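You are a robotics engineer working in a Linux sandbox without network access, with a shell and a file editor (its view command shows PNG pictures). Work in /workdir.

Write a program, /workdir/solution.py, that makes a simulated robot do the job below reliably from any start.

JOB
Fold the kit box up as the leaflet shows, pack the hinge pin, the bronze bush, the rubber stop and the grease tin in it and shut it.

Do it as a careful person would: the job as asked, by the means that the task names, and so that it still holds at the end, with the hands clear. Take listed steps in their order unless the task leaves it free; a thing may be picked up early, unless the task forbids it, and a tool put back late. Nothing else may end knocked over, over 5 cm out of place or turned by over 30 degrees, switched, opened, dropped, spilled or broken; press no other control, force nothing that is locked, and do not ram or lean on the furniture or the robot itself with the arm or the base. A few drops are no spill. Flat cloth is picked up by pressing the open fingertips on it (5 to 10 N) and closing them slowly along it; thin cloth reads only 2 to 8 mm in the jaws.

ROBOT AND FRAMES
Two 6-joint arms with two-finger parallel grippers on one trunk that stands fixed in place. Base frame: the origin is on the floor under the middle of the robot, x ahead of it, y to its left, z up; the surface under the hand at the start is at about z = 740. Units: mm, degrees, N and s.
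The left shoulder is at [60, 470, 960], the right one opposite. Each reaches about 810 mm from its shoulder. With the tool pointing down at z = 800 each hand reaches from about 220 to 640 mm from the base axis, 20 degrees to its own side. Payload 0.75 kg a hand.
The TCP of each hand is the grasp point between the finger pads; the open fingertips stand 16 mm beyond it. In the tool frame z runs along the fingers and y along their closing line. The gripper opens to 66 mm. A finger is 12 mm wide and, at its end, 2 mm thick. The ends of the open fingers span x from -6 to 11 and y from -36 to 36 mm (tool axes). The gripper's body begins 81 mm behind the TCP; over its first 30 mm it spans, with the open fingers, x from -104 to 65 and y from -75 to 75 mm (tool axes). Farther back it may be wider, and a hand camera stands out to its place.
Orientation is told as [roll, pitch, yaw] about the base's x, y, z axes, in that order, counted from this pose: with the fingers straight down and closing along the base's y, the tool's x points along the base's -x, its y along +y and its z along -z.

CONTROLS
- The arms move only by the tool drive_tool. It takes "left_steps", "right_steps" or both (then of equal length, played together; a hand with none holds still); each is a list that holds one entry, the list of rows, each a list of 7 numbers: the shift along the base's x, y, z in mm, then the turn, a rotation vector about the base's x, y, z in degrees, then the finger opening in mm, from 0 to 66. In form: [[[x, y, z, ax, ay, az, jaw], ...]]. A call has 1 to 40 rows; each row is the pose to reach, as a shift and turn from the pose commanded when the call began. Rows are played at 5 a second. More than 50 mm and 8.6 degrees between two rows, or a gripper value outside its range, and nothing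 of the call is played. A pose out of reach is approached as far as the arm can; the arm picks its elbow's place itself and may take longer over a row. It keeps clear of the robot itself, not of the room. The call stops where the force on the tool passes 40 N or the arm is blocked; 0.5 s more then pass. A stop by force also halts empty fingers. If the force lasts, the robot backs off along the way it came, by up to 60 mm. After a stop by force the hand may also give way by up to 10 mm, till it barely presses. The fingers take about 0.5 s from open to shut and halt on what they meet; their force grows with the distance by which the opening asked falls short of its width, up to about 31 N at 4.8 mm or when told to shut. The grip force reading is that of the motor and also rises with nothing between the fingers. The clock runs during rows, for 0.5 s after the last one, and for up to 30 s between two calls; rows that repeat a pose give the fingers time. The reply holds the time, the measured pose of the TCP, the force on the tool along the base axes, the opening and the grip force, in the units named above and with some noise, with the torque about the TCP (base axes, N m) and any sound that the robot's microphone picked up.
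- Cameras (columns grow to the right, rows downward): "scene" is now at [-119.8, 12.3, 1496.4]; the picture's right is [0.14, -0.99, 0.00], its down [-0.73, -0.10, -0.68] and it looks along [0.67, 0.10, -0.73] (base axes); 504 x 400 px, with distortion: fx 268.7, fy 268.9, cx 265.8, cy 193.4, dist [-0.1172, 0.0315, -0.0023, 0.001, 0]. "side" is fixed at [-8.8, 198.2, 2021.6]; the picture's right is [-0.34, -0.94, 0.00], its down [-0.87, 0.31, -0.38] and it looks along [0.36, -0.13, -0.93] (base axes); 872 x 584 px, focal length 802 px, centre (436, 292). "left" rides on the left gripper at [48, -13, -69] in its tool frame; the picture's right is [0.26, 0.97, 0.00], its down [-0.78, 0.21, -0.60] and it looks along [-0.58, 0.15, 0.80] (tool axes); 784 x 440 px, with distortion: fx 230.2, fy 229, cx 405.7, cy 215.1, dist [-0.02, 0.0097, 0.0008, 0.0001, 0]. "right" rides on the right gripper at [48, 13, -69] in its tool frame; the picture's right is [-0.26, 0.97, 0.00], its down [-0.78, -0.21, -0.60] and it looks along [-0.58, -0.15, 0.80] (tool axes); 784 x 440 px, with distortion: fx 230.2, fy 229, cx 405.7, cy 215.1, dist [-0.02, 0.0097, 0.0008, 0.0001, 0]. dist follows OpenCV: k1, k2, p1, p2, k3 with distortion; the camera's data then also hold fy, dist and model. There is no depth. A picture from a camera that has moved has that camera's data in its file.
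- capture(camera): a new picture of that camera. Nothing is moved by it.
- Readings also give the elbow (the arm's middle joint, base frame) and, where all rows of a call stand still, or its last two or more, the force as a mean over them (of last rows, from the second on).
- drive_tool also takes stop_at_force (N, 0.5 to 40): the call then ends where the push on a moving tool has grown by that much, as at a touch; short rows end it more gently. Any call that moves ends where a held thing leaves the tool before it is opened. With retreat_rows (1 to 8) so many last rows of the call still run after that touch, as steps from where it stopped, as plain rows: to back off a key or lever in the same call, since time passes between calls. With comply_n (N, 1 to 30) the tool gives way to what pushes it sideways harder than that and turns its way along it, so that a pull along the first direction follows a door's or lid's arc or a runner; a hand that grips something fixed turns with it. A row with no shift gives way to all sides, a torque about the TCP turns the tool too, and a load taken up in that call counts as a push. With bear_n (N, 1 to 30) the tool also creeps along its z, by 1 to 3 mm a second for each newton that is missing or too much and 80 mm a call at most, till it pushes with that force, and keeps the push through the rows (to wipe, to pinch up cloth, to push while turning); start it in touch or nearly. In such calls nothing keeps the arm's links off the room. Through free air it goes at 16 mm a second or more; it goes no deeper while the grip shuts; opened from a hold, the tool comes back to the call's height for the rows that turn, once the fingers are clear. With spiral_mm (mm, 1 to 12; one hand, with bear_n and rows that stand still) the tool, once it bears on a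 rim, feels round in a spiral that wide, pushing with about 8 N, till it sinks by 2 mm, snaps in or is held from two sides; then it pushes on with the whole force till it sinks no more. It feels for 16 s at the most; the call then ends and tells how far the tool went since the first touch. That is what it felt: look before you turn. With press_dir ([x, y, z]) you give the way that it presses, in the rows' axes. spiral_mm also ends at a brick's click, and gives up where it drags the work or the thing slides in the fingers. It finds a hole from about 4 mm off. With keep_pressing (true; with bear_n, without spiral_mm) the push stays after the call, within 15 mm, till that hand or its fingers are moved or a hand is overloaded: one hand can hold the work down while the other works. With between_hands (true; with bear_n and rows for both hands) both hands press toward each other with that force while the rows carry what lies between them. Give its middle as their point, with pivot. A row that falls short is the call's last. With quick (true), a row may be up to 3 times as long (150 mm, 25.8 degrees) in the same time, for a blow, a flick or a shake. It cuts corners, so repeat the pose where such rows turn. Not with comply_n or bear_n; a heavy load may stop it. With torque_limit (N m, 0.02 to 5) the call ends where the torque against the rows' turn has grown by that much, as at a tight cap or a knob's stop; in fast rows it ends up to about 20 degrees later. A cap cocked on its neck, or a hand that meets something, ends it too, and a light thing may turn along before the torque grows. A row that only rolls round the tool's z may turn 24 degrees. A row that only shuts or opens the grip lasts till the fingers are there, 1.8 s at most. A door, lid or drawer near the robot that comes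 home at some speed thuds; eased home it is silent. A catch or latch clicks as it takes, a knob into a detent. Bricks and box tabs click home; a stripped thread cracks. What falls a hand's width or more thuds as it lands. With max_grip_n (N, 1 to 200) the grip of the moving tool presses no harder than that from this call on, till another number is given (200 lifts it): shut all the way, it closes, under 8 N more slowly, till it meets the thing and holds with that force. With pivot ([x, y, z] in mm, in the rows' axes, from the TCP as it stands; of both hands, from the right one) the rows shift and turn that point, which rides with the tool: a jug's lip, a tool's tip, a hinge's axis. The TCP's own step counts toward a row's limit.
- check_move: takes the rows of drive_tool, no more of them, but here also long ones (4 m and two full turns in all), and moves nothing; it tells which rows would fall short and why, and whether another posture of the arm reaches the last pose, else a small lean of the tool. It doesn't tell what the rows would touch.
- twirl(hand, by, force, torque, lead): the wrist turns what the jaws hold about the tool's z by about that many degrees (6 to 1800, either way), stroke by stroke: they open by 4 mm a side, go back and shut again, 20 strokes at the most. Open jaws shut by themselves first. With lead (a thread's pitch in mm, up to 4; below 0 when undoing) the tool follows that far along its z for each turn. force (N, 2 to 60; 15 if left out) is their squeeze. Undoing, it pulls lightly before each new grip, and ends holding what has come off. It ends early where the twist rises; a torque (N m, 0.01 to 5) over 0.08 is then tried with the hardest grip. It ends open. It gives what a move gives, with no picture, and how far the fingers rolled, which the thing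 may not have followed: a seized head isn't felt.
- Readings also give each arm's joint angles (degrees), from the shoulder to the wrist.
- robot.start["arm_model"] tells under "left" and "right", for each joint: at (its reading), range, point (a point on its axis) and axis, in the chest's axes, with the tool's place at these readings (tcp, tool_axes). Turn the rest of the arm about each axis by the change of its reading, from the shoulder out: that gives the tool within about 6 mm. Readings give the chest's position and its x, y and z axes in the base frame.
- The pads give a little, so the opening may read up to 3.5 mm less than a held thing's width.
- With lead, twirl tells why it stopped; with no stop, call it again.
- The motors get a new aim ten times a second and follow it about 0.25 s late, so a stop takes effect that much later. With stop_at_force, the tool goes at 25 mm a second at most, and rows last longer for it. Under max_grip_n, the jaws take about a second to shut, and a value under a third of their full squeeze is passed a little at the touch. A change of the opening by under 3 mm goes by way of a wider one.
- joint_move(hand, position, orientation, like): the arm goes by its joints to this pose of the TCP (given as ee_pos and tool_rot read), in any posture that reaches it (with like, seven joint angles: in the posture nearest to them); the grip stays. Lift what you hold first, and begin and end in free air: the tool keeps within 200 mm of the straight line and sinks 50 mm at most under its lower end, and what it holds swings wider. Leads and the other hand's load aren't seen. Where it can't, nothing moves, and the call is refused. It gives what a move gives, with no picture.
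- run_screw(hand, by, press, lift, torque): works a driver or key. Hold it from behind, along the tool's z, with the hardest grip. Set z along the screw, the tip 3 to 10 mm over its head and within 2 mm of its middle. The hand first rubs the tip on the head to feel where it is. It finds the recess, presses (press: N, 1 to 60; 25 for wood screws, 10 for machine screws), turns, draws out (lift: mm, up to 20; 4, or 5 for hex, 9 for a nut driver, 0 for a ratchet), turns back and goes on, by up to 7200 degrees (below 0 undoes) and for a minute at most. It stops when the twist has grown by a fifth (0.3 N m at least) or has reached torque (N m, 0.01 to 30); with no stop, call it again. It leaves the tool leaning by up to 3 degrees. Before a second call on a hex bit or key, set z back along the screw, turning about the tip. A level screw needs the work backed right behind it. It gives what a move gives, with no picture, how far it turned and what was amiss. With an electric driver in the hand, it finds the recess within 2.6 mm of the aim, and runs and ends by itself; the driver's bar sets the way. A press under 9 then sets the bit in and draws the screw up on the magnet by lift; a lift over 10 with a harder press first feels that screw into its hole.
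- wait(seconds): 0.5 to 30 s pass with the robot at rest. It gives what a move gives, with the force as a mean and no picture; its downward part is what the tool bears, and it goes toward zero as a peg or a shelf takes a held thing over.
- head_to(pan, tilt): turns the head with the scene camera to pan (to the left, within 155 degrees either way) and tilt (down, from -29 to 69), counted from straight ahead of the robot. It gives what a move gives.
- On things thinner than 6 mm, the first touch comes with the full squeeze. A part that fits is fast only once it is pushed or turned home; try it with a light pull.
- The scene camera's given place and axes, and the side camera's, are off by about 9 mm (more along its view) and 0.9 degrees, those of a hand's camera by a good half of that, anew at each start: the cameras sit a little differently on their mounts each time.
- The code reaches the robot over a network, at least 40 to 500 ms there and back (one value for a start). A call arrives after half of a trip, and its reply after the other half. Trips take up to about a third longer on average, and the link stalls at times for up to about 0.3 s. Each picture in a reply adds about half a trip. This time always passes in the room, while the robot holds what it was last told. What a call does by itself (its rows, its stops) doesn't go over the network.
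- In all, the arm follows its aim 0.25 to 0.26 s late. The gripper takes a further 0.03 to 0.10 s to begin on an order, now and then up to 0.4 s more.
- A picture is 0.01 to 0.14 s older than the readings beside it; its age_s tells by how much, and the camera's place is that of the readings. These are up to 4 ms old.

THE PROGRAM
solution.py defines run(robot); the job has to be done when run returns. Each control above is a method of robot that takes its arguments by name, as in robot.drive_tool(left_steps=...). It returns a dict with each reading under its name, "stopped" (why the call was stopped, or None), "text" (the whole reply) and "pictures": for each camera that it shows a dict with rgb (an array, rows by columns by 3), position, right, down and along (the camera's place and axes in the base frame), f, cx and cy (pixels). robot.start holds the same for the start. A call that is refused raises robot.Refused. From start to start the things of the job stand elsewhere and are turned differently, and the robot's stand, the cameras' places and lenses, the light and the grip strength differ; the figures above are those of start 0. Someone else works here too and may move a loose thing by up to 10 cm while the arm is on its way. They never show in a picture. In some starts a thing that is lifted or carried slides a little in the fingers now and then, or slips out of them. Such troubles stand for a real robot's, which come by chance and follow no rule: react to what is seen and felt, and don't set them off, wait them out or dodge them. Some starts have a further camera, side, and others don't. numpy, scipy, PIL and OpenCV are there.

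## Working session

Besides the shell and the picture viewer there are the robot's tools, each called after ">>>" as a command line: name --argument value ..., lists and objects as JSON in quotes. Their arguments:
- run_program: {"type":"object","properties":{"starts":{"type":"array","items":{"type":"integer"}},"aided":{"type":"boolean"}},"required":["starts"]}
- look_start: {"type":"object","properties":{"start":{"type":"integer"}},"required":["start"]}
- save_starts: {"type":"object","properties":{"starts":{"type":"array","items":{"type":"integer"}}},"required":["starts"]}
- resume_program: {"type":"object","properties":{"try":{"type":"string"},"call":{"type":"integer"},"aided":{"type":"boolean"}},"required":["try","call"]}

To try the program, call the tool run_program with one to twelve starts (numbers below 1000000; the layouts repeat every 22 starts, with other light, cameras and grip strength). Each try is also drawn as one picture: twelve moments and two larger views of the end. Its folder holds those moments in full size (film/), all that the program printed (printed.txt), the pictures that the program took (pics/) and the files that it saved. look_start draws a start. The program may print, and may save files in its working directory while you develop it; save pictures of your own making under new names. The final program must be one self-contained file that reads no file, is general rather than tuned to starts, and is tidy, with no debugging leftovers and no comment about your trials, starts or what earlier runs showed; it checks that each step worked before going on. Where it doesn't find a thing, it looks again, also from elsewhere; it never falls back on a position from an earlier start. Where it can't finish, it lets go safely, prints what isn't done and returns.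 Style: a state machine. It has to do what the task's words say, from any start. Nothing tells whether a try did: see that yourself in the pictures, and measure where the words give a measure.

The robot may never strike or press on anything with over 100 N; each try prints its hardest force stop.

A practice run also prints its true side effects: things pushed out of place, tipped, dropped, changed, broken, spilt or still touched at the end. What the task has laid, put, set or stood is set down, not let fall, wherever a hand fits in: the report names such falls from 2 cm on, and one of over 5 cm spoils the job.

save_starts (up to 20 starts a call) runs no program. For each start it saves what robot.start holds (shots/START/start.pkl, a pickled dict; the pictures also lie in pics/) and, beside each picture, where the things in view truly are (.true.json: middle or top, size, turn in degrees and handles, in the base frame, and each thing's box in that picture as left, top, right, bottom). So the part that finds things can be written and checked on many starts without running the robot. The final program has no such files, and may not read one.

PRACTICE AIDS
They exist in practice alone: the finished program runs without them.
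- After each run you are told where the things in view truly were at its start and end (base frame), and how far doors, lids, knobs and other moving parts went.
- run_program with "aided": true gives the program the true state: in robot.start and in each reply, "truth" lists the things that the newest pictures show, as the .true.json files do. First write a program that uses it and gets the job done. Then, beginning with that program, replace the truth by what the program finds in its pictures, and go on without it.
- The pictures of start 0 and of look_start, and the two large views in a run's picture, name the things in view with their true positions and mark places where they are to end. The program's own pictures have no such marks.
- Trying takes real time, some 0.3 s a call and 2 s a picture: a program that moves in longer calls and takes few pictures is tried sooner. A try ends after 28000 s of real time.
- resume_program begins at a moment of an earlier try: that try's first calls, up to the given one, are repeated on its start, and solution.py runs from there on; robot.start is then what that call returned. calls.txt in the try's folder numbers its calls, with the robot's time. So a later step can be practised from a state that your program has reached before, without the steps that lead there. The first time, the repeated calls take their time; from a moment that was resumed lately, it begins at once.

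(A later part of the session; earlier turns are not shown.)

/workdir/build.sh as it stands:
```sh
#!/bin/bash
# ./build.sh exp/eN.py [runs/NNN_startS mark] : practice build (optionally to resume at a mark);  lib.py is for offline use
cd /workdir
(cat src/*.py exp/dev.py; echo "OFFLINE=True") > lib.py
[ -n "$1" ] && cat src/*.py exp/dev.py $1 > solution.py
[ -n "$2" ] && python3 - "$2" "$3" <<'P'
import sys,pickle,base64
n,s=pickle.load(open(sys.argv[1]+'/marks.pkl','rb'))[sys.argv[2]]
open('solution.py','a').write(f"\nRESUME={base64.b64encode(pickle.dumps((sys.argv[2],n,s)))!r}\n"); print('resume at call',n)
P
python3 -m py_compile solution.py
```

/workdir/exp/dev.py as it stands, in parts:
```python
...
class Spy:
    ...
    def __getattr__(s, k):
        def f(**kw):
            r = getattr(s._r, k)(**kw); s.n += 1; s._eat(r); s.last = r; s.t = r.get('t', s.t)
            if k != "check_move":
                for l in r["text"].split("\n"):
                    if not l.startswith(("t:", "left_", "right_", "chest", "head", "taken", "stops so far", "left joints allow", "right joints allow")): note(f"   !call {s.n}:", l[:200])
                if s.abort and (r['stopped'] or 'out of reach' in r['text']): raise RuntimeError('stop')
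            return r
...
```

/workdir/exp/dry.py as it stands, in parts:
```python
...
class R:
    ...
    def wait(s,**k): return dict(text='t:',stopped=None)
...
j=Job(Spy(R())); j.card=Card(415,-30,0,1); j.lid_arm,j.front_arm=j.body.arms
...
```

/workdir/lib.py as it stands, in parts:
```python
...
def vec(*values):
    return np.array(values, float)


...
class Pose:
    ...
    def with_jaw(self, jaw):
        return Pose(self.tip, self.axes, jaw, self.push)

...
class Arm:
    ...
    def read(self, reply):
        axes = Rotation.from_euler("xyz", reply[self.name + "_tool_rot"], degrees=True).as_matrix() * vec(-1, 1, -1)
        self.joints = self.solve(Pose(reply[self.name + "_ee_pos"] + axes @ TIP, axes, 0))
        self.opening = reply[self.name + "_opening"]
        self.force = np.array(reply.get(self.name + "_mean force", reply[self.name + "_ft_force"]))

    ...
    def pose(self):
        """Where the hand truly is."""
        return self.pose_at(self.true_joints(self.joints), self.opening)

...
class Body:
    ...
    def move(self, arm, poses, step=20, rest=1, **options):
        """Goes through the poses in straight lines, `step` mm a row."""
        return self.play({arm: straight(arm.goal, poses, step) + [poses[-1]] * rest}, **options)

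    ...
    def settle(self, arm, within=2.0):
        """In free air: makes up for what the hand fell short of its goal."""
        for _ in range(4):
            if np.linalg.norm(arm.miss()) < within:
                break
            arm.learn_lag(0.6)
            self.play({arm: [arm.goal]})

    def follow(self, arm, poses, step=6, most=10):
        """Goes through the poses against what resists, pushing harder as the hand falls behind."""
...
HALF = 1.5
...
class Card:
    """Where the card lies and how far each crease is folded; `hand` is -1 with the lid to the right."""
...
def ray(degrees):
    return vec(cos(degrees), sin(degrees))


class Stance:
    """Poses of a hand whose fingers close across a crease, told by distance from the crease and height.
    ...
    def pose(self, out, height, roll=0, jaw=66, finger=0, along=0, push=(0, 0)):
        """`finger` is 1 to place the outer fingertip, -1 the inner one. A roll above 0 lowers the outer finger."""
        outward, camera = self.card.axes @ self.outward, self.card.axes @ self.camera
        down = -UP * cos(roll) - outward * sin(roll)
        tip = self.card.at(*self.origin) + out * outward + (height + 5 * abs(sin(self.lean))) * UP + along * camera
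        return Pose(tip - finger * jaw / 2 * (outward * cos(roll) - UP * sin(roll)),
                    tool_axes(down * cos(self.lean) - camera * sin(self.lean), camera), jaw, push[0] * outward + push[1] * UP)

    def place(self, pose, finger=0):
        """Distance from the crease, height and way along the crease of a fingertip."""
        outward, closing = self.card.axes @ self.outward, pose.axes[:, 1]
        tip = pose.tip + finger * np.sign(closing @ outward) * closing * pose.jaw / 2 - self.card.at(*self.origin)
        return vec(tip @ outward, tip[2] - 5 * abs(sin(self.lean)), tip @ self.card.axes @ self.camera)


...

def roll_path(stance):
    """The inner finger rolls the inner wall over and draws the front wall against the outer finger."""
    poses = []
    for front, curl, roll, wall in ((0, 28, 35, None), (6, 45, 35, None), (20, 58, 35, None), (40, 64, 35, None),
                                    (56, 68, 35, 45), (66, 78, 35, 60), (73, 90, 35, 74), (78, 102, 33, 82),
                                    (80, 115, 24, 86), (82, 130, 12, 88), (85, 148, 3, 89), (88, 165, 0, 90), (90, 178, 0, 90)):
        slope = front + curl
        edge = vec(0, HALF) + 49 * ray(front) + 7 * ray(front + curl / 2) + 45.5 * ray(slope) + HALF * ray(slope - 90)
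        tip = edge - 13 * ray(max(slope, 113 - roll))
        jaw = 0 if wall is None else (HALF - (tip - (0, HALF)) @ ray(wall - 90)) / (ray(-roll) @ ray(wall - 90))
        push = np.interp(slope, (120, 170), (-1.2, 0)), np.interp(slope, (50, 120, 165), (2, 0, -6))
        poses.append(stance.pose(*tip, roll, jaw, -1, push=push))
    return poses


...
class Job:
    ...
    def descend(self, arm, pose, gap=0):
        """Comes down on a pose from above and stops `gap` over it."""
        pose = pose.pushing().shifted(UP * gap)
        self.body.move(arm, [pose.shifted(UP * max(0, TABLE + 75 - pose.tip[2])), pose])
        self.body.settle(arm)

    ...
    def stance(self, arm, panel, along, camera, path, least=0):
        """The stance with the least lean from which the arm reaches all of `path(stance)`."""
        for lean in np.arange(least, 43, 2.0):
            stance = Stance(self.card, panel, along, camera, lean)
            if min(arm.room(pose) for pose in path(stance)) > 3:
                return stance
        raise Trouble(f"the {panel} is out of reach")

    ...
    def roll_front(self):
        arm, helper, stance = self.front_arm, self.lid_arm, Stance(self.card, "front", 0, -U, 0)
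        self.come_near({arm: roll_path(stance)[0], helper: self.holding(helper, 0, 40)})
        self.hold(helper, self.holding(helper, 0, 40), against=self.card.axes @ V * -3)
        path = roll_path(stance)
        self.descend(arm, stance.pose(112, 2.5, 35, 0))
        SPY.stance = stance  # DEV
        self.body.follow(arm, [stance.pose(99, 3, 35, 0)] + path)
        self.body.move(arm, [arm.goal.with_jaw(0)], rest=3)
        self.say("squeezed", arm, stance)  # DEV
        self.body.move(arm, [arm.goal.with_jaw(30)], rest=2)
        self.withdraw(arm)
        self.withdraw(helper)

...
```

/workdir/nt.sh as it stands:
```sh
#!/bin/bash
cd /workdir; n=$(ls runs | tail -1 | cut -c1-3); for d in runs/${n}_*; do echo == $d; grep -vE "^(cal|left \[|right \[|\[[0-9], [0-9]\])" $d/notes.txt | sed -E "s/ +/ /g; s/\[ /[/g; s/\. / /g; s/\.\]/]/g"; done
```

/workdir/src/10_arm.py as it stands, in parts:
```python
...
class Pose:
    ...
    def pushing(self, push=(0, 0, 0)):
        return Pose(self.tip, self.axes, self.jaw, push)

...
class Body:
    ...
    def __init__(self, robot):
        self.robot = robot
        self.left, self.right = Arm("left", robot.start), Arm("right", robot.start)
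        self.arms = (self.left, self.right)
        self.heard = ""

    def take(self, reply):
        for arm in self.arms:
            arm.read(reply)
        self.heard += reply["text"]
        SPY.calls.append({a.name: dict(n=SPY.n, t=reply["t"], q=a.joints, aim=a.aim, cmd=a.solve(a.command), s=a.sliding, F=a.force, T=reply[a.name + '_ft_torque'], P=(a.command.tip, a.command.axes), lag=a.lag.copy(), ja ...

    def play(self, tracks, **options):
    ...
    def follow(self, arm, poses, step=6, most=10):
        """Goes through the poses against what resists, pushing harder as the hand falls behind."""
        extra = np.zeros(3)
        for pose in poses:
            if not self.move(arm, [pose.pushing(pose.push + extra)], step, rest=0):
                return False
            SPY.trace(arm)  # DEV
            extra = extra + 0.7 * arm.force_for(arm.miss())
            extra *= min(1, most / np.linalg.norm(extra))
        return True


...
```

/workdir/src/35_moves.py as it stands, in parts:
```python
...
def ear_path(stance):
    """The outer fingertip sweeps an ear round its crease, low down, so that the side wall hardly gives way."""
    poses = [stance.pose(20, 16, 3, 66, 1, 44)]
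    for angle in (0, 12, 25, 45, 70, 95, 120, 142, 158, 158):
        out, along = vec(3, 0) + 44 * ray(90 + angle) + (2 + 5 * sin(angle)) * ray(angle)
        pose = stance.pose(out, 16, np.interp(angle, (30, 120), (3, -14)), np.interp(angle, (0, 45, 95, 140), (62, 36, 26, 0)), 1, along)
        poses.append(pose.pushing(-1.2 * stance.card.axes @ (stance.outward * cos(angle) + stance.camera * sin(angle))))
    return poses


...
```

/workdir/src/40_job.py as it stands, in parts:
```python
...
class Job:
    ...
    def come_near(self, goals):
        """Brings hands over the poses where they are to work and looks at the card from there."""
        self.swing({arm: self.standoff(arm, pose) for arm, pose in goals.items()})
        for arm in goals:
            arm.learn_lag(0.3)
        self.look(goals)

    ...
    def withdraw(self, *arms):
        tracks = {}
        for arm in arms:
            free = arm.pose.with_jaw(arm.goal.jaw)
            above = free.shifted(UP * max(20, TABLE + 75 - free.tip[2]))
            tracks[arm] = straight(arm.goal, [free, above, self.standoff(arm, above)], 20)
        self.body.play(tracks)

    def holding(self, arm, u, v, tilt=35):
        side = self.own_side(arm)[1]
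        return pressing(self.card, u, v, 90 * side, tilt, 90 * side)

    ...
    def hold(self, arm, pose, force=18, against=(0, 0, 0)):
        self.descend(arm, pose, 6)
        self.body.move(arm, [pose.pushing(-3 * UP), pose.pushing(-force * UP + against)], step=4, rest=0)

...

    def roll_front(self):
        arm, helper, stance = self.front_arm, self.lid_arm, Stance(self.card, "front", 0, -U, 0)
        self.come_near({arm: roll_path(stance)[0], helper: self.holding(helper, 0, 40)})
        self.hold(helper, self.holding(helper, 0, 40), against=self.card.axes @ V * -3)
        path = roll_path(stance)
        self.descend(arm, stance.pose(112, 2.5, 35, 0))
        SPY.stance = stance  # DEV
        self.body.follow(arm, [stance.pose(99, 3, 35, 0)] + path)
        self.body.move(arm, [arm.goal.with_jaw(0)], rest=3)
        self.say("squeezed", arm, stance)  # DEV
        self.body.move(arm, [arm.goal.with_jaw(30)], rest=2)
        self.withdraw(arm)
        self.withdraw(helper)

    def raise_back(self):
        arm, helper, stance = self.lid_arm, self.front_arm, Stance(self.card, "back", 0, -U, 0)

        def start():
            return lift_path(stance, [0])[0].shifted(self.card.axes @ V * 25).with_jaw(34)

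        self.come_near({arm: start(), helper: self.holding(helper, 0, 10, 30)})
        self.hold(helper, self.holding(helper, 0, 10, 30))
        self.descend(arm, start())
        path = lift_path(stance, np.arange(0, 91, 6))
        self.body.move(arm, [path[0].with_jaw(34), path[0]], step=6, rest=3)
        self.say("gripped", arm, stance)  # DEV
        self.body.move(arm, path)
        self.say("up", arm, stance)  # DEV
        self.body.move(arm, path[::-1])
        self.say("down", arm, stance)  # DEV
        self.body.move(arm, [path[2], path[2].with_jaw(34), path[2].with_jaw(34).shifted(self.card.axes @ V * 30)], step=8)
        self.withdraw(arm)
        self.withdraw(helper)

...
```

```bash
cd /workdir
python3 - <<'P'
import re
s=open('src/35_moves.py').read()
a=s.index("def roll_path")
s=s[:a]+'''def roll_path(stance):
    """The inner finger carries the front wall up and rolls the inner wall over; the outer one backs the front wall."""
    poses = []
    for front, curl, roll, wall in ((0, 28, 35, None), (3, 52, 35, None), (18, 64, 35, None), (42, 64, 35, None),
                                    (62, 60, 35, 40), (77, 57, 35, 65), (88, 56, 35, 84), (90, 72, 35, 88), (90, 90, 35, 89),
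                                    (90, 108, 28, 89), (90, 126, 16, 89), (90, 142, 5, 89), (90, 155, 0, 89)):
        slope = front + curl
        edge = vec(0, HALF) + 49 * ray(front) + 7 * ray(front + 16) + 45.5 * ray(slope) + HALF * ray(slope - 90)
        tip = edge - 13 * ray(max(slope, 113 - roll))
        jaw = 0 if wall is None else (HALF - (tip - (0, HALF)) @ ray(wall - 90)) / (ray(-roll) @ ray(wall - 90))
        push = np.interp(slope, (150, 180), (-1.2, 0)), np.interp(slope, (50, 120, 165), (2, 0, -4))
        poses.append(stance.pose(*tip, roll, jaw, -1, push=push))
    return poses
'''
open('src/35_moves.py','w').write(s)
s=open('src/40_job.py').read()
s=s.replace('''        path = roll_path(stance)
''','''        path = roll_path(stance)
        for side in (1, -1):
            self.descend(arm, stance.pose(-25, 32, 35, 0, along=128 * side))
            self.body.follow(arm, [stance.pose(-25, 32, 35, 0, along=way * side) for way in (108, 100, 100)])
            self.say("stood", arm, stance)  # DEV
            self.body.move(arm, [stance.pose(-25, height, 35, 0, along=120 * side) for height in (32, 75)])
''')
open('src/40_job.py','w').write(s)
P
./build.sh exp/e9.py runs/025_start10 roll && python3 exp/dry.py exp/e9.py roll | grep ^roll; python3 - <<'P'
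from lib import *
st=Stance(Card(415,-30,0,1),'front',0,-U,0)
print([(st.place(p,-1)[:2].round().tolist(),st.place(p,1)[:2].round().tolist(),round(p.jaw)) for p in roll_path(st)][4:])
P
```

```text
resume at call 310
roll stood room 14 plinth 47 table 39 card 19 hands 28
[([9.0, 80.0], [56.0, 47.0], 58), ([-11.0, 81.0], [26.0, 55.0], 45), ([-25.0, 78.0], [7.0, 55.0], 40), ([-32.0, 69.0], [3.0, 44.0], 43), ([-34.0, 59.0], [2.0, 33.0], 45), ([-33.0, 49.0], [2.0, 30.0], 40), ([-29.0, 39.0], [2.0, 30.0], 32), ([-23.0, 33.0], [2.0, 30.0], 25), ([-17.0, 28.0], [2.0, 28.0], 19)]
```

>>> resume_program --try "025_start10" --call 310 --aided true

```text
start 10: the program ran to its end; ended at 617 s after 32 calls; force stops 0; side effects: kit box is still touched; kit box front is still touched; kit box inner is still touched; picture: runs/027_start10/film.png
truly, at the start (base frame, mm): kit box middle [398.0, -78.0, 741.0], turned -6.0 degrees; hinge pin middle [347.0, -432.0, 750.0], turned -134.0 degrees; kit box inside top [398.0, -76.0, 743.0], turned -6.0 degrees; bronze bush middle [675.0, -194.0, 750.0], turned -173.0 degrees; rubber stop middle [344.0, 301.0, 750.0], turned -116.0 degrees; grease tin middle [472.0, 345.0, 750.0], turned 21.0 degrees; kit box left lid wing middle [314.0, 132.0, 741.0], turned to 0.0 degrees (shut 90.0, open 0.0); kit box lid middle [419.0, 118.0, 741.0], turned to 0.0 degrees (shut 90.0, open 0.0); kit box left back ear middle [293.0, 34.0, 741.0], turned to 0.0 degrees (shut 90.0, open 0.0); kit box back wall middle [409.0, 23.0, 741.0], turned to -0.0 degrees (shut 90.0, open 0.0); kit box lid flap middle [428.0, 209.0, 741.0], turned to 0.0 degrees (shut 90.0, open 0.0); kit box left front ear middle [272.0, -168.0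, 741.0], turned to -0.0 degrees (shut 90.0, open 0.0); kit box front wall middle [388.0, -179.0, 741.0], turned to -0.0 degrees (shut 90.0, open 0.0); kit box wall top middle [385.0, -206.0, 741.0], turned to -0.0 degrees (shut 90.0, open 0.0); kit box left side middle [283.0, -66.0, 741.0], turned to 0.0 degrees (shut 90.0, open 0.0); kit box inner wall middle [382.0, -234.0, 741.0], turned to -0.0 degrees (shut 90.0, open 0.0)
truly, at the end (base frame, mm): kit box middle [419.0, -36.0, 741.0], turned 0.0 degrees; hinge pin middle [347.0, -432.0, 750.0], turned -134.0 degrees; kit box inside top [419.0, -35.0, 743.0], turned 0.0 degrees; bronze bush middle [675.0, -194.0, 750.0], turned -173.0 degrees; rubber stop middle [344.0, 301.0, 750.0], turned -116.0 degrees; grease tin middle [472.0, 345.0, 750.0], turned 21.0 degrees; kit box wall top middle [419.0, -113.0, 794.0], turned to 11.7 degrees (shut 90.0, open 0.0); kit box inner wall middle [419.0, -91.0, 787.0], turned to 104.9 degrees (shut 90.0, open 0.0); kit box front wall middle [419.0, -113.0, 766.0], turned to 89.4 degrees (shut 90.0, open 0.0); kit box back wall middle [420.0, 65.0, 742.0], turned to 0.0 degrees (shut 90.0, open 0.0); kit box right back ear middle [487.0, 38.0, 770.0], turned to 86.8 degrees (shut 90.0, open 0.0); kit box right front ear middle [485.0, -110.0, 770.0], turned to 89.5 degrees (shut 90.0, open 0.0); kit box left front ear middle [353.0, -110.0, 770.0], turned to 89.5 degrees (shut 90.0, open 0.0); kit box left back ear middle [352.0, 38.0, 769.0], turned to 87.6 degrees (shut 90.0, open 0.0); kit box right side middle [514.0, -37.0, 766.0], turned to 81.7 degrees (shut 90.0, open 0.0); kit box left side middle [325.0, -36.0, 766.0], turned to 82.3 degrees (shut 90.0, open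 0.0)
truly, parts that move: kit box left lid wing turns from 90 (shut) to 0 (open) degrees: 0 at the start, 0 to 0 on the way, 0 at the end; kit box lid turns from 90 (shut) to 0 (open) degrees: 0 at the start, -0.1 to 0 on the way, -0.1 at the end; kit box left back ear turns from 90 (shut) to 0 (open) degrees: 0 at the start, 0 to 87.7 on the way, 87.6 at the end; kit box back wall turns from 90 (shut) to 0 (open) degrees: -0 at the start, -0 to 0.2 on the way, 0 at the end; kit box lid flap turns from 90 (shut) to 0 (open) degrees: 0 at the start, 0 to 0 on the way, 0 at the end; kit box left front ear turns from 90 (shut) to 0 (open) degrees: -0 at the start, -0 to 91.7 on the way, 89.5 at the end; kit box front wall turns from 90 (shut) to 0 (open) degrees: -0 at the start, -0.1 to 90.7 on the way, 89.4 at the end; kit box wall top turns from 90 (shut) to 0 (open) degrees: -0 at the start, -0 to 15.1 on the way, 11.7 at the end
```

```bash
cd /workdir && ./nt.sh
```

```text
== runs/027_start10
== roll @310 t=0 #310 box 419,-36,-1 fbe=87 ffe=86 fs=72 inner=8 nbe=88 nfe=88 rim=2
stood [-26 31 107] j0 m[7 -1 1] #319 box 419,-37,-1 ns=92
stood [-24 33 -102] j0 m[-2 1 -1] #328 box 419,-37,-1 fs=92 ns=82
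  [104 3 -0] j0 m[-0 5 0] p[0 0 0] #331 box 418,-37,-1 fs=80
  [102 10 -3] j0 m[-3 8 1] p[2 4 0] #332 box 419,-36,0 inner=13 rim=4
  [81 37 -5] j0 m[-5 1 -7] p[3 7 -2] #333 box 420,-35,0 inner=44 rim=14
  [56 51 -1] j0 m[-1 -2 2] p[3 7 -6] #334 box 420,-35,0 front=16 inner=57
  [31 71 1] j0 m[1 -2 0] p[1 5 -4] #335 box 420,-35,0 front=43 inner=52
  [51 49 3] j58 m[3 -5 -2] p[1 4 -4] #336 box 420,-35,0 front=60 inner=54 rim=13
  [22 53 4] j46 m[4 -4 1] p[1 3 -6] #337 box 420,-35,0 front=76 inner=52
  [7 54 4] j40 m[4 -0 1] p[0 1 -5] #338 box 420,-35,0 ffe=88 front=84
  [1 43 3] j44 m[3 -3 1] p[1 2 -7] #339 box 420,-35,0 ffe=92 front=90 inner=58 nfe=91
  [1 33 2] j45 m[2 -1 -0] p[1 0 -6] #340 box 420,-35,0 inner=72 rim=15
  [3 31 -1] j41 m[-1 1 -1] p[2 0 -6] #341 box 420,-36,0 inner=88
 !call 342: stopped in row 2 (right hand): the held thing left the tool; the commanded pose is now the measured one
f s.abort and (r['stopped'] or 'out of reach' in r['text']): raise RuntimeError('stop')
 ^^^^^^^^^^^^^^^^^^^^^^^^^^
RuntimeError: stop
```

```bash
cd /workdir && python3 - <<'P'
s=open('src/10_arm.py').read()
s=s.replace('''            if not self.move(arm, [pose.pushing(pose.push + extra)], step, rest=0):
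                return False
''','''            while not self.move(arm, [pose.pushing(pose.push + extra)], step, rest=0):
                if not self.slipped:
                    return False
''')
s=s.replace('''        self.heard += reply["text"]
''','''        self.heard += reply["text"]
        self.slipped = "left the tool" in reply["text"]
''').replace('''        self.heard = ""
''','''        self.heard, self.slipped = "", False
''')
open('src/10_arm.py','w').write(s)
s=open('exp/dev.py').read()
s=s.replace("if s.abort and (r['stopped'] or","if s.abort and (r['stopped'] and 'left the tool' not in r['text'] or")
open('exp/dev.py','w').write(s)
P
./build.sh exp/e9.py runs/025_start10 roll
```

```text
resume at call 310
```

>>> resume_program --try "025_start10" --call 310 --aided true

```text
start 10: the program ran to its end; ended at 630 s after 41 calls; force stops 0; side effects: none; picture: runs/028_start10/film.png
truly, at the start (base frame, mm): kit box middle [398.0, -78.0, 741.0], turned -6.0 degrees; hinge pin middle [347.0, -432.0, 750.0], turned -134.0 degrees; kit box inside top [398.0, -76.0, 743.0], turned -6.0 degrees; bronze bush middle [675.0, -194.0, 750.0], turned -173.0 degrees; rubber stop middle [344.0, 301.0, 750.0], turned -116.0 degrees; grease tin middle [472.0, 345.0, 750.0], turned 21.0 degrees; kit box left lid wing middle [314.0, 132.0, 741.0], turned to 0.0 degrees (shut 90.0, open 0.0); kit box lid middle [419.0, 118.0, 741.0], turned to 0.0 degrees (shut 90.0, open 0.0); kit box left back ear middle [293.0, 34.0, 741.0], turned to 0.0 degrees (shut 90.0, open 0.0); kit box back wall middle [409.0, 23.0, 741.0], turned to -0.0 degrees (shut 90.0, open 0.0); kit box lid flap middle [428.0, 209.0, 741.0], turned to 0.0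 degrees (shut 90.0, open 0.0); kit box left front ear middle [272.0, -168.0, 741.0], turned to -0.0 degrees (shut 90.0, open 0.0); kit box front wall middle [388.0, -179.0, 741.0], turned to -0.0 degrees (shut 90.0, open 0.0); kit box wall top middle [385.0, -206.0, 741.0], turned to -0.0 degrees (shut 90.0, open 0.0); kit box left side middle [283.0, -66.0, 741.0], turned to 0.0 degrees (shut 90.0, open 0.0); kit box inner wall middle [382.0, -234.0, 741.0], turned to -0.0 degrees (shut 90.0, open 0.0)
truly, at the end (base frame, mm): kit box middle [421.0, -35.0, 741.0], turned 1.0 degrees; hinge pin middle [347.0, -432.0, 750.0], turned -134.0 degrees; kit box inside top [420.0, -33.0, 743.0], turned 1.0 degrees; bronze bush middle [675.0, -194.0, 750.0], turned -173.0 degrees; rubber stop middle [344.0, 301.0, 750.0], turned -116.0 degrees; grease tin middle [472.0, 345.0, 750.0], turned 21.0 degrees; kit box inner wall middle [421.0, -132.0, 805.0], turned to 66.6 degrees (shut 90.0, open 0.0); kit box wall top middle [422.0, -144.0, 782.0], turned to 6.8 degrees (shut 90.0, open 0.0); kit box front wall middle [421.0, -127.0, 761.0], turned to 50.8 degrees (shut 90.0, open 0.0); kit box right back ear middle [488.0, 41.0, 770.0], turned to 86.9 degrees (shut 90.0, open 0.0); kit box back wall middle [420.0, 66.0, 742.0], turned to 0.3 degrees (shut 90.0, open 0.0); kit box left back ear middle [352.0, 39.0, 769.0], turned to 87.6 degrees (shut 90.0, open 0.0); kit box left front ear middle [355.0, -109.0, 770.0], turned to 88.2 degrees (shut 90.0, open 0.0); kit box right front ear middle [488.0, -109.0, 771.0], turned to 86.1 degrees (shut 90.0, open 0.0); kit box lid middle [419.0, 162.0, 742.0], turned to -0.4 degrees (shut 90.0, open 0.0); kit box right side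 middle [516.0, -34.0, 766.0], turned to 80.4 degrees (shut 90.0, open 0.0)
truly, parts that move: kit box left lid wing turns from 90 (shut) to 0 (open) degrees: 0 at the start, 0 to 0 on the way, 0 at the end; kit box lid turns from 90 (shut) to 0 (open) degrees: 0 at the start, -0.4 to 0 on the way, -0.4 at the end; kit box left back ear turns from 90 (shut) to 0 (open) degrees: 0 at the start, 0 to 87.7 on the way, 87.6 at the end; kit box back wall turns from 90 (shut) to 0 (open) degrees: -0 at the start, -0 to 0.4 on the way, 0.3 at the end; kit box lid flap turns from 90 (shut) to 0 (open) degrees: 0 at the start, 0 to 0 on the way, 0 at the end; kit box left front ear turns from 90 (shut) to 0 (open) degrees: -0 at the start, -0 to 91.4 on the way, 88.2 at the end; kit box front wall turns from 90 (shut) to 0 (open) degrees: -0 at the start, -0.1 to 90.6 on the way, 50.8 at the end; kit box wall top turns from 90 (shut) to 0 (open) degrees: -0 at the start, -0 to 18.8 on the way, 6.8 at the end
```

```bash
cd /workdir && ./nt.sh | tail -n +13
```

```text
  [0 43 2] j44 m[3 -3 1] p[0 0 -4] #342 box 421,-35,1 ffe=92 front=90 inner=57 nfe=91
  [2 33 1] j46 m[1 -1 0] p[0 -2 -3] #343 box 421,-35,1 ffe=89 front=88 inner=74 nfe=89 rim=16
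  [3 30 0] j41 m[0 1 -1] p[0 -2 -3] #344 box 421,-35,1 ffe=91 inner=90
  [3 33 -1] j35 m[-1 -0 -3] p[1 -1 -4] #345 box 421,-35,1 front=91 inner=103 nfe=91 rim=14
  [1 36 -1] j28 m[-2 -2 -6] p[1 -0 -6] #346 box 421,-35,1 ffe=90 fs=83 inner=110 nfe=90 rim=16
  [1 36 -1] j25 m[-1 -4 -7] p[2 0 -9] #347 box 421,-35,1 inner=115 rim=18
squeezed [-21 36 -1] j22 m[-1 -3 -7] #348 box 421,-35,1 fs=85 inner=119 ns=85
== back @351 t=630.0 #351 box 421,-35,1 fbe=87 ffe=86 fs=80 front=51 inner=67 nbe=88 nfe=88 rim=7
```

```bash
cd /workdir && python3 - <<'P'
import re
s=open('src/35_moves.py').read()
a=s.index("def roll_path")
s=s[:a]+'''def roll_pose(stance, front, rim, inner, lever, roll, wall=None, push=(0, 0)):
    """The inner finger on the inner wall, `lever` from its crease; the outer one behind a front wall at `wall` degrees."""
    slope = front + rim + inner
    edge = vec(0, HALF) + 49 * ray(front) + 7 * ray(front + rim) + 45.5 * ray(slope) + HALF * ray(slope - 90)
    tip = edge - (45.5 - lever) * ray(max(slope, 113 - roll))
    jaw = 0 if wall is None else (HALF - (tip - (0, HALF)) @ ray(wall - 90)) / (ray(-roll) @ ray(wall - 90))
    return stance.pose(*tip, roll, jaw, -1, push=push)


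def raise_path(stance):
    """The shut fingers get under the inner wall's edge and carry the front wall up."""
    return [stance.pose(99, 3, 35, 0)] + [roll_pose(stance, front, 15, inner, 32, 35, None, (-1.2, lift)) for front, inner, lift in (
        (0, 13, 2), (3, 37, 2), (18, 49, 1), (42, 49, 0), (62, 45, 0), (77, 40, -1), (88, 36, -1))]


def roll_path(stance):
    """The inner finger first pushes close to the rim, which is stiffer than the inner wall's crease, then lower down."""
    poses = []
    for front, rim, inner, lever, roll, wall, force in (
            (55, 5, 25, 10, 40, None, 0), (72, 8, 28, 10, 40, None, 2), (88, 10, 32, 10, 38, None, 3), (90, 16, 40, 10, 35, None, 8),
            (90, 35, 42, 10, 35, 86, 9), (90, 55, 42, 10, 35, 88, 9), (90, 72, 42, 10, 35, 89, 9), (90, 86, 46, 11, 28, 89, 9),
            (90, 90, 62, 15, 12, 89, 6), (90, 90, 76, 24, 0, 89, 4), (90, 90, 84, 33, 0, 89, 2)):
        poses.append(roll_pose(stance, front, rim, inner, lever, roll, wall, force * ray(min(front + rim + inner, 175) + 90)))
    return poses
'''
s=s.replace("stance.pose(20, 16, 3, 66, 1, 44)","stance.pose(30, 16, 3, 66, 1, 42)").replace("120, 142, 158, 158)","120, 138, 150, 150)").replace("vec(3, 0) + 44","vec(1, 0) + 44")
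open('src/35_moves.py','w').write(s)
s=open('src/40_job.py').read()
a=s.index("    def roll_front"); b=s.index("    def raise_back")
s=s[:a]+'''    def raise_front(self):
        arm, helper, stance = self.front_arm, self.lid_arm, Stance(self.card, "front", 0, -U, 0)
        self.come_near({arm: raise_path(stance)[0], helper: self.holding(helper, 0, 30)})
        self.hold(helper, self.holding(helper, 0, 30), against=self.card.axes @ V * -3)
        for side in (1, -1):
            self.descend(arm, stance.pose(-25, 32, 35, 0, along=128 * side))
            self.body.follow(arm, [stance.pose(-25, 32, 35, 0, along=way * side) for way in (108, 101, 101)])
            self.body.move(arm, [stance.pose(-25, height, 35, 0, along=120 * side) for height in (32, 75)])
        self.descend(arm, stance.pose(112, 2.5, 35, 0))
        self.say("stood", arm, stance)  # DEV
        self.body.follow(arm, raise_path(stance))
        self.say("raised", arm, stance)  # DEV
        self.body.move(arm, [stance.pose(20, 85, 35, 0), stance.pose(75, 60, 40, 0)])

    def roll_front(self):
        arm, helper, stance = self.front_arm, self.lid_arm, Stance(self.card, "front", 0, -U, 0)
        self.look([arm])
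        SPY.stance = stance  # DEV
        self.body.move(arm, [stance.pose(62, 42, 40, 0)])
        self.body.settle(arm)
        self.body.follow(arm, roll_path(stance))
        self.body.move(arm, [arm.goal.with_jaw(0)], rest=3)
        self.say("squeezed", arm, stance)  # DEV
        self.body.move(arm, [arm.goal.with_jaw(30)], rest=2)
        self.withdraw(arm)
        self.withdraw(helper)

'''+s[b:]
open('src/40_job.py','w').write(s)
s=open('exp/e9.py').read()
s=s.replace(",138,",",150,").replace("     roll=","     up=lambda:j.raise_front(),\n     roll=")
open('exp/e9.py','w').write(s)
P
./build.sh exp/e9.py runs/024_start10 o_ns && python3 exp/dry.py exp/e9.py o_ns o_fs e_nb e_fb up roll| grep -v ^drag
```

```text
resume at call 185
o_ns over 20.0 room 16 plinth 46 table 40 card 35 hands 38
o_fs over 20.0 room 4 plinth 122 table 26 card 18 hands 25
e_nb ear 22.0 room 17 plinth 65 table 26 card 21 hands 31
e_fb ear 22.0 room 16 plinth 161 table 26 card 22 hands 25
up stood room 14 plinth 47 table 39 card 13 hands 85
roll squeezed room 21 plinth 175 table 40 card 13 hands 20
```

>>> resume_program --try "024_start10" --call 185 --aided true

```text
start 10: the program ran to its end; ended at 652 s after 184 calls; force stops 0; side effects: kit box is still touched; kit box inner is still touched; picture: runs/029_start10/film.png
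truly, at the start (base frame, mm): kit box middle [398.0, -78.0, 741.0], turned -6.0 degrees; hinge pin middle [347.0, -432.0, 750.0], turned -134.0 degrees; kit box inside top [398.0, -76.0, 743.0], turned -6.0 degrees; bronze bush middle [675.0, -194.0, 750.0], turned -173.0 degrees; rubber stop middle [344.0, 301.0, 750.0], turned -116.0 degrees; grease tin middle [472.0, 345.0, 750.0], turned 21.0 degrees; kit box left lid wing middle [314.0, 132.0, 741.0], turned to 0.0 degrees (shut 90.0, open 0.0); kit box lid middle [419.0, 118.0, 741.0], turned to 0.0 degrees (shut 90.0, open 0.0); kit box left back ear middle [293.0, 34.0, 741.0], turned to 0.0 degrees (shut 90.0, open 0.0); kit box back wall middle [409.0, 23.0, 741.0], turned to -0.0 degrees (shut 90.0, open 0.0); kit box lid flap middle [428.0, 209.0, 741.0], turned to 0.0 degrees (shut 90.0, open 0.0); kit box left front ear middle [272.0, -168.0, 741.0], turned to -0.0 degrees (shut 90.0, open 0.0); kit box front wall middle [388.0, -179.0, 741.0], turned to -0.0 degrees (shut 90.0, open 0.0); kit box wall top middle [385.0, -206.0, 741.0], turned to -0.0 degrees (shut 90.0, open 0.0); kit box left side middle [283.0, -66.0, 741.0], turned to 0.0 degrees (shut 90.0, open 0.0); kit box inner wall middle [382.0, -234.0, 741.0], turned to -0.0 degrees (shut 90.0, open 0.0)
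truly, at the end (base frame, mm): kit box middle [423.0, -44.0, 741.0], turned 1.0 degrees; hinge pin middle [347.0, -432.0, 750.0], turned -134.0 degrees; kit box inside top [423.0, -43.0, 743.0], turned 1.0 degrees; bronze bush middle [675.0, -194.0, 750.0], turned -173.0 degrees; rubber stop middle [344.0, 301.0, 750.0], turned -116.0 degrees; grease tin middle [472.0, 345.0, 750.0], turned 21.0 degrees; kit box inner wall middle [424.0, -107.0, 774.0], turned to 112.7 degrees (shut 90.0, open 0.0); kit box wall top middle [424.0, -119.0, 793.0], turned to 42.8 degrees (shut 90.0, open 0.0); kit box front wall middle [424.0, -121.0, 766.0], turned to 89.1 degrees (shut 90.0, open 0.0); kit box back wall middle [421.0, 57.0, 742.0], turned to 0.2 degrees (shut 90.0, open 0.0); kit box right back ear middle [487.0, 34.0, 767.0], turned to 81.7 degrees (shut 90.0, open 0.0); kit box right front ear middle [487.0, -117.0, 768.0], turned to 89.4 degrees (shut 90.0, open 0.0); kit box left front ear middle [360.0, -119.0, 768.0], turned to 89.4 degrees (shut 90.0, open 0.0); kit box left back ear middle [356.0, 32.0, 767.0], turned to 82.1 degrees (shut 90.0, open 0.0); kit box right side middle [516.0, -43.0, 766.0], turned to 86.7 degrees (shut 90.0, open 0.0); kit box left side middle [330.0, -46.0, 766.0], turned to 86.7 degrees (shut 90.0, open 0.0)
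truly, parts that move: kit box left lid wing turns from 90 (shut) to 0 (open) degrees: 0 at the start, 0 to 36.3 on the way, 36.2 at the end; kit box lid turns from 90 (shut) to 0 (open) degrees: 0 at the start, -0.1 to 0.1 on the way, -0.1 at the end; kit box left back ear turns from 90 (shut) to 0 (open) degrees: 0 at the start, -21.5 to 149.6 on the way, 82.1 at the end; kit box back wall turns from 90 (shut) to 0 (open) degrees: -0 at the start, -0.1 to 0.2 on the way, 0.2 at the end; kit box lid flap turns from 90 (shut) to 0 (open) degrees: 0 at the start, 0 to 21 on the way, 21 at the end; kit box left front ear turns from 90 (shut) to 0 (open) degrees: -0 at the start, -21.6 to 149 on the way, 89.4 at the end; kit box front wall turns from 90 (shut) to 0 (open) degrees: -0 at the start, -0.1 to 92.7 on the way, 89.1 at the end; kit box wall top turns from 90 (shut) to 0 (open) degrees: -0 at the start, -0 to 45.6 on the way, 42.8 at the end
```

```bash
cd /workdir && ./nt.sh
```

```text
== runs/029_start10
== o_ns @185 t=0 #185 box 418,-36,-1 fw=29 flap=21 inner=8 nw=36 rim=2
over 20.0 [-89 18 -1] j66 m[5 -0 0] #209 box 418,-35,-1 fs=15 nbe=-22 nfe=-22 ns=144
== o_fs @212 t=394.9 #212 box 418,-35,-1 fs=15 fw=29 inner=8 nfe=-9 ns=86 rim=2
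over 20.0 [-89 23 -1] j66 m[-4 -1 -5] #233 box 419,-37,-1 fbe=-12 ffe=-12 fs=140 nbe=-9
== e_nb @236 t=439.9 #236 box 419,-37,-1 fs=83 inner=8 nbe=-9 ns=86 rim=2
ear 22.0 [-24 16 -37] j0 m[0 1 0] #253 box 419,-37,-1 nbe=150 ns=80
== e_fb @256 t=473.3 #256 box 419,-37,-1 fs=83 inner=8 nbe=82 nfe=-9 nw=36 rim=2
ear 22.0 [-22 16 -35] j0 m[-3 -1 -0] #275 box 419,-37,-1 fbe=150 fs=78
== e_nf @278 t=507.1 #278 box 419,-37,-1 fbe=82 fw=29 inner=8 nfe=-9 ns=80 rim=2
ear 22.0 [-25 17 -36] j0 m[0 -0 -1] #295 box 419,-37,-1 nfe=149
== e_ff @298 t=540.7 #298 box 419,-37,-1 fbe=82 fs=77 inner=8 nbe=82 nfe=83 ns=77 rim=2
ear 22.0 [-24 16 -35] j0 m[-1 1 0] #318 box 419,-37,-1 ffe=149
== up @321 t=576.3 #321 box 420,-38,-1 fbe=82 ffe=82 fs=75 inner=8 nbe=82 nfe=83 rim=2
stood [111 2 0] j0 m[0 -1 0] #343 box 420,-38,-1 fs=84 ns=86
raised [-25 80 2] j0 m[2 -2 -0] #351 box 422,-36,1 ffe=90 fs=82 front=89 inner=40 nfe=90 ns=84 rim=8
== roll @352 t=628.7 #352 box 422,-36,1 fbe=82 ffe=82 fs=82 front=43 inner=28 nbe=82 nfe=83 ns=84 rim=3
  [36 57 -1] j0 m[-1 2 1] p[0 0 0] #357 box 422,-36,1 front=54
  [13 65 2] j0 m[2 -2 -0] p[0 2 -1] #358 box 422,-36,1 ffe=86 front=76 nfe=87
  [-5 66 2] j0 m[2 -1 0] p[-0 2 -2] #359 box 422,-36,1 ffe=91 front=91 inner=30 nfe=90 rim=5
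  [-11 63 2] j0 m[2 -2 1] p[1 5 -7] #360 box 422,-36,1 ffe=105 front=93 inner=42 nfe=110 ns=82 rim=12
  [-11 61 2] j20 m[2 -14 -13] p[0 2 -8] #361 box 422,-36,1 ffe=99 fs=80 inner=50 nfe=102 rim=14
  [-9 57 2] j19 m[2 -11 -15] p[0 -2 -14] #362 box 422,-36,1 ffe=90 front=87 inner=66 nfe=89 rim=31
  [-10 56 1] j18 m[2 -11 -18] p[1 -1 -19] #363 box 422,-36,1 inner=68 rim=33
  [-13 54 1] j20 m[1 -15 -19] p[2 1 -19] #364 box 422,-36,1 ffe=94 fs=82 front=91 inner=73 nfe=94 rim=35
  [-13 52 1] j16 m[1 -14 -18] p[2 1 -16] #365 box 422,-36,1 inner=77 rim=38
  [-15 49 0] j16 m[1 -17 -22] p[2 1 -14] #366 box 422,-36,1 inner=84 rim=40
  [-23 34 -0] j12 m[-0 -24 -16] p[1 0 -12] #367 box 422,-36,1 ffe=89 fs=85 front=88 inner=100 nfe=89 ns=85
squeezed [-20 21 2] j0 m[2 -15 -3] #368 box 422,-36,1 inner=110 rim=46
 !call 369: right hand out of reach, approached as far as the arm can: row 1 (row 1: the arm can't take that pose from this posture; short by 0.0 mm and 4.0 degrees)
f reach' in r['text']): raise RuntimeError('stop')
 ^^^^^^^^^^^^^^^^^^^^^^^^^^
RuntimeError: stop
```

```bash
cd /workdir && python3 - <<'P'
s=open('src/35_moves.py').read()
s=s.replace("(72, 8, 28, 10, 40, None, 2), (88, 10, 32, 10, 38, None, 3), (90, 16, 40, 10, 35, None, 8)","(72, 8, 28, 10, 40, 60, 2), (88, 10, 32, 10, 38, 82, 3), (90, 16, 40, 10, 35, 85, 8)")
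open('src/35_moves.py','w').write(s)
P
./build.sh exp/e9.py runs/029_start10 roll
```

```text
resume at call 352
```

>>> resume_program --try "029_start10" --call 352 --aided true

```text
start 10: the program ran to its end; ended at 645 s after 14 calls; force stops 1, the hardest at 40 N; side effects: kit box is still touched; kit box inner is still touched; picture: runs/030_start10/film.png
truly, at the start (base frame, mm): kit box middle [398.0, -78.0, 741.0], turned -6.0 degrees; hinge pin middle [347.0, -432.0, 750.0], turned -134.0 degrees; kit box inside top [398.0, -76.0, 743.0], turned -6.0 degrees; bronze bush middle [675.0, -194.0, 750.0], turned -173.0 degrees; rubber stop middle [344.0, 301.0, 750.0], turned -116.0 degrees; grease tin middle [472.0, 345.0, 750.0], turned 21.0 degrees; kit box left lid wing middle [314.0, 132.0, 741.0], turned to 0.0 degrees (shut 90.0, open 0.0); kit box lid middle [419.0, 118.0, 741.0], turned to 0.0 degrees (shut 90.0, open 0.0); kit box left back ear middle [293.0, 34.0, 741.0], turned to 0.0 degrees (shut 90.0, open 0.0); kit box back wall middle [409.0, 23.0, 741.0], turned to -0.0 degrees (shut 90.0, open 0.0); kit box lid flap middle [428.0, 209.0, 741.0], turned to 0.0 degrees (shut 90.0, open 0.0); kit box left front ear middle [272.0, -168.0, 741.0], turned to -0.0 degrees (shut 90.0, open 0.0); kit box front wall middle [388.0, -179.0, 741.0], turned to -0.0 degrees (shut 90.0, open 0.0); kit box wall top middle [385.0, -206.0, 741.0], turned to -0.0 degrees (shut 90.0, open 0.0); kit box left side middle [283.0, -66.0, 741.0], turned to 0.0 degrees (shut 90.0, open 0.0); kit box inner wall middle [382.0, -234.0, 741.0], turned to -0.0 degrees (shut 90.0, open 0.0)
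truly, at the end (base frame, mm): kit box middle [423.0, -35.0, 741.0], turned 1.0 degrees; hinge pin middle [347.0, -432.0, 750.0], turned -134.0 degrees; kit box inside top [423.0, -34.0, 743.0], turned 1.0 degrees; bronze bush middle [675.0, -194.0, 750.0], turned -173.0 degrees; rubber stop middle [344.0, 301.0, 750.0], turned -116.0 degrees; grease tin middle [472.0, 345.0, 750.0], turned 21.0 degrees; kit box wall top middle [424.0, -107.0, 793.0], turned to 40.6 degrees (shut 90.0, open 0.0); kit box inner wall middle [423.0, -81.0, 796.0], turned to 44.9 degrees (shut 90.0, open 0.0); kit box front wall middle [424.0, -111.0, 766.0], turned to 93.0 degrees (shut 90.0, open 0.0); kit box back wall middle [421.0, 66.0, 742.0], turned to 0.1 degrees (shut 90.0, open 0.0); kit box right front ear middle [492.0, -97.0, 770.0], turned to 110.6 degrees (shut 90.0, open 0.0); kit box right back ear middle [490.0, 43.0, 770.0], turned to 81.9 degrees (shut 90.0, open 0.0); kit box left front ear middle [355.0, -99.0, 770.0], turned to 110.6 degrees (shut 90.0, open 0.0); kit box left back ear middle [353.0, 40.0, 770.0], turned to 82.3 degrees (shut 90.0, open 0.0); kit box right side middle [518.0, -34.0, 766.0], turned to 81.2 degrees (shut 90.0, open 0.0); kit box left side middle [327.0, -37.0, 766.0], turned to 81.1 degrees (shut 90.0, open 0.0)
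truly, parts that move: kit box left lid wing turns from 90 (shut) to 0 (open) degrees: 0 at the start, 0 to 36.3 on the way, 36.2 at the end; kit box lid turns from 90 (shut) to 0 (open) degrees: 0 at the start, -0.1 to 0 on the way, -0.1 at the end; kit box left back ear turns from 90 (shut) to 0 (open) degrees: 0 at the start, -21.5 to 149.6 on the way, 82.3 at the end; kit box back wall turns from 90 (shut) to 0 (open) degrees: -0 at the start, -0 to 0.2 on the way, 0.1 at the end; kit box lid flap turns from 90 (shut) to 0 (open) degrees: 0 at the start, 0 to 21 on the way, 21 at the end; kit box left front ear turns from 90 (shut) to 0 (open) degrees: -0 at the start, -21.6 to 149 on the way, 110.6 at the end; kit box front wall turns from 90 (shut) to 0 (open) degrees: -0 at the start, -0.1 to 93.5 on the way, 93 at the end; kit box wall top turns from 90 (shut) to 0 (open) degrees: -0 at the start, -0 to 40.6 on the way, 40.6 at the end
```

```bash
cd /workdir && ./nt.sh
```

```text
== runs/030_start10
== roll @352 t=0 #352 box 422,-36,1 fbe=82 ffe=82 fs=82 front=43 inner=28 nbe=82 nfe=83 ns=84 rim=3
  [38 56 -2] j0 m[-2 4 1] p[0 0 0] #358 box 422,-36,1 front=52
  [29 54 -0] j20 m[-0 -2 -2] p[0 3 -1] #359 box 422,-36,1 ffe=86 front=76 nfe=87
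  [9 55 1] j18 m[1 -0 0] p[0 3 -3] #360 box 422,-36,1 ffe=91 front=91 inner=31 nfe=90 rim=5
  [4 53 1] j18 m[1 -1 0] p[0 5 -7] #361 box 422,-36,1 ffe=101 fs=80 inner=41 nfe=105 ns=82 rim=11
  [5 47 0] j22 m[1 -0 0] p[-0 2 -9] #362 box 422,-36,1 ffe=106 front=93 inner=53 nfe=113 rim=16
  [4 43 1] j24 m[1 0 -2] p[0 1 -9] #363 box 422,-36,1 ffe=108 inner=57 nfe=117 rim=27
  [3 41 0] j24 m[0 -0 -5] p[1 2 -11] #364 box 422,-36,1 inner=53 rim=34
  [0 45 0] j21 m[0 -2 -10] p[3 4 -15] #365 box 422,-36,1 ffe=111 inner=47 nfe=115 ns=81 rim=40
 !call 366: stopped in row 3 (right hand): the force on the tool passed its limit at 40 N (the readings are from after the stop); the commanded pose is now the measured one
f reach' in r['text']): raise RuntimeError('stop')
 ^^^^^^^^^^^^^^^^^^^^^^^^^^
RuntimeError: stop
```

```bash
cd /workdir && python3 - <<'P'
s=open('src/35_moves.py').read()
a=s.index("            (90, 35, 42"); b=s.index("        poses.append(roll_pose")
s=s[:a]+'''            (90, 20, 55, 9, 35, 86, 9), (90, 32, 56, 9, 35, 86, 10), (85, 40, 62, 9, 35, 83, 11), (85, 46, 76, 9, 32, 84, 11),
            (86, 52, 90, 11, 22, 86, 9), (88, 58, 100, 18, 8, 88, 6), (90, 66, 102, 30, 0, 89, 3)):
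'''+s[b:]
open('src/35_moves.py','w').write(s)
s=open('src/40_job.py').read()
s=s.replace('''        self.say("squeezed", arm, stance)  # DEV
''','''        self.say("squeezed", arm, stance)  # DEV
        for _ in range(2): self.robot.wait(seconds=3); self.say("later", arm, stance)  # DEV
''')
open('src/40_job.py','w').write(s)
P
./build.sh exp/e9.py runs/029_start10 roll
```

```text
resume at call 352
```

>>> resume_program --try "029_start10" --call 352 --aided true

```text
start 10: the program ran to its end; ended at 647 s after 15 calls; force stops 1, the hardest at 40 N; side effects: kit box is still touched; kit box front is still touched; kit box inner is still touched; picture: runs/031_start10/film.png
truly, at the start (base frame, mm): kit box middle [398.0, -78.0, 741.0], turned -6.0 degrees; hinge pin middle [347.0, -432.0, 750.0], turned -134.0 degrees; kit box inside top [398.0, -76.0, 743.0], turned -6.0 degrees; bronze bush middle [675.0, -194.0, 750.0], turned -173.0 degrees; rubber stop middle [344.0, 301.0, 750.0], turned -116.0 degrees; grease tin middle [472.0, 345.0, 750.0], turned 21.0 degrees; kit box left lid wing middle [314.0, 132.0, 741.0], turned to 0.0 degrees (shut 90.0, open 0.0); kit box lid middle [419.0, 118.0, 741.0], turned to 0.0 degrees (shut 90.0, open 0.0); kit box left back ear middle [293.0, 34.0, 741.0], turned to 0.0 degrees (shut 90.0, open 0.0); kit box back wall middle [409.0, 23.0, 741.0], turned to -0.0 degrees (shut 90.0, open 0.0); kit box lid flap middle [428.0, 209.0, 741.0], turned to 0.0 degrees (shut 90.0, open 0.0); kit box left front ear middle [272.0, -168.0, 741.0], turned to -0.0 degrees (shut 90.0, open 0.0); kit box front wall middle [388.0, -179.0, 741.0], turned to -0.0 degrees (shut 90.0, open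 0.0); kit box wall top middle [385.0, -206.0, 741.0], turned to -0.0 degrees (shut 90.0, open 0.0); kit box left side middle [283.0, -66.0, 741.0], turned to 0.0 degrees (shut 90.0, open 0.0); kit box inner wall middle [382.0, -234.0, 741.0], turned to -0.0 degrees (shut 90.0, open 0.0)
truly, at the end (base frame, mm): kit box middle [422.0, -36.0, 741.0], turned 1.0 degrees; hinge pin middle [347.0, -432.0, 750.0], turned -134.0 degrees; kit box inside top [422.0, -34.0, 743.0], turned 1.0 degrees; bronze bush middle [675.0, -194.0, 750.0], turned -173.0 degrees; rubber stop middle [344.0, 301.0, 750.0], turned -116.0 degrees; grease tin middle [472.0, 345.0, 750.0], turned 21.0 degrees; kit box wall top middle [423.0, -111.0, 794.0], turned to 15.0 degrees (shut 90.0, open 0.0); kit box inner wall middle [423.0, -89.0, 786.0], turned to 101.9 degrees (shut 90.0, open 0.0); kit box front wall middle [423.0, -112.0, 766.0], turned to 90.6 degrees (shut 90.0, open 0.0); kit box back wall middle [421.0, 65.0, 742.0], turned to 0.1 degrees (shut 90.0, open 0.0); kit box right front ear middle [489.0, -107.0, 770.0], turned to 91.4 degrees (shut 90.0, open 0.0); kit box right back ear middle [489.0, 42.0, 769.0], turned to 81.9 degrees (shut 90.0, open 0.0); kit box left front ear middle [358.0, -109.0, 770.0], turned to 91.5 degrees (shut 90.0, open 0.0); kit box left back ear middle [353.0, 40.0, 769.0], turned to 82.3 degrees (shut 90.0, open 0.0); kit box right side middle [517.0, -35.0, 766.0], turned to 82.1 degrees (shut 90.0, open 0.0); kit box left side middle [327.0, -37.0, 766.0], turned to 82.4 degrees (shut 90.0, open 0.0)
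truly, parts that move: kit box left lid wing turns from 90 (shut) to 0 (open) degrees: 0 at the start, 0 to 0 on the way, 0 at the end; kit box lid turns from 90 (shut) to 0 (open) degrees: 0 at the start, 0 to 0 on the way, 0 at the end; kit box left back ear turns from 90 (shut) to 0 (open) degrees: 0 at the start, 0 to 82.3 on the way, 82.3 at the end; kit box back wall turns from 90 (shut) to 0 (open) degrees: -0 at the start, -0 to 0.2 on the way, 0.1 at the end; kit box lid flap turns from 90 (shut) to 0 (open) degrees: 0 at the start, 0 to 0 on the way, 0 at the end; kit box left front ear turns from 90 (shut) to 0 (open) degrees: -0 at the start, -0 to 108.8 on the way, 91.5 at the end; kit box front wall turns from 90 (shut) to 0 (open) degrees: -0 at the start, -0 to 92.4 on the way, 90.6 at the end; kit box wall top turns from 90 (shut) to 0 (open) degrees: -0 at the start, -0 to 18.4 on the way, 15 at the end
```

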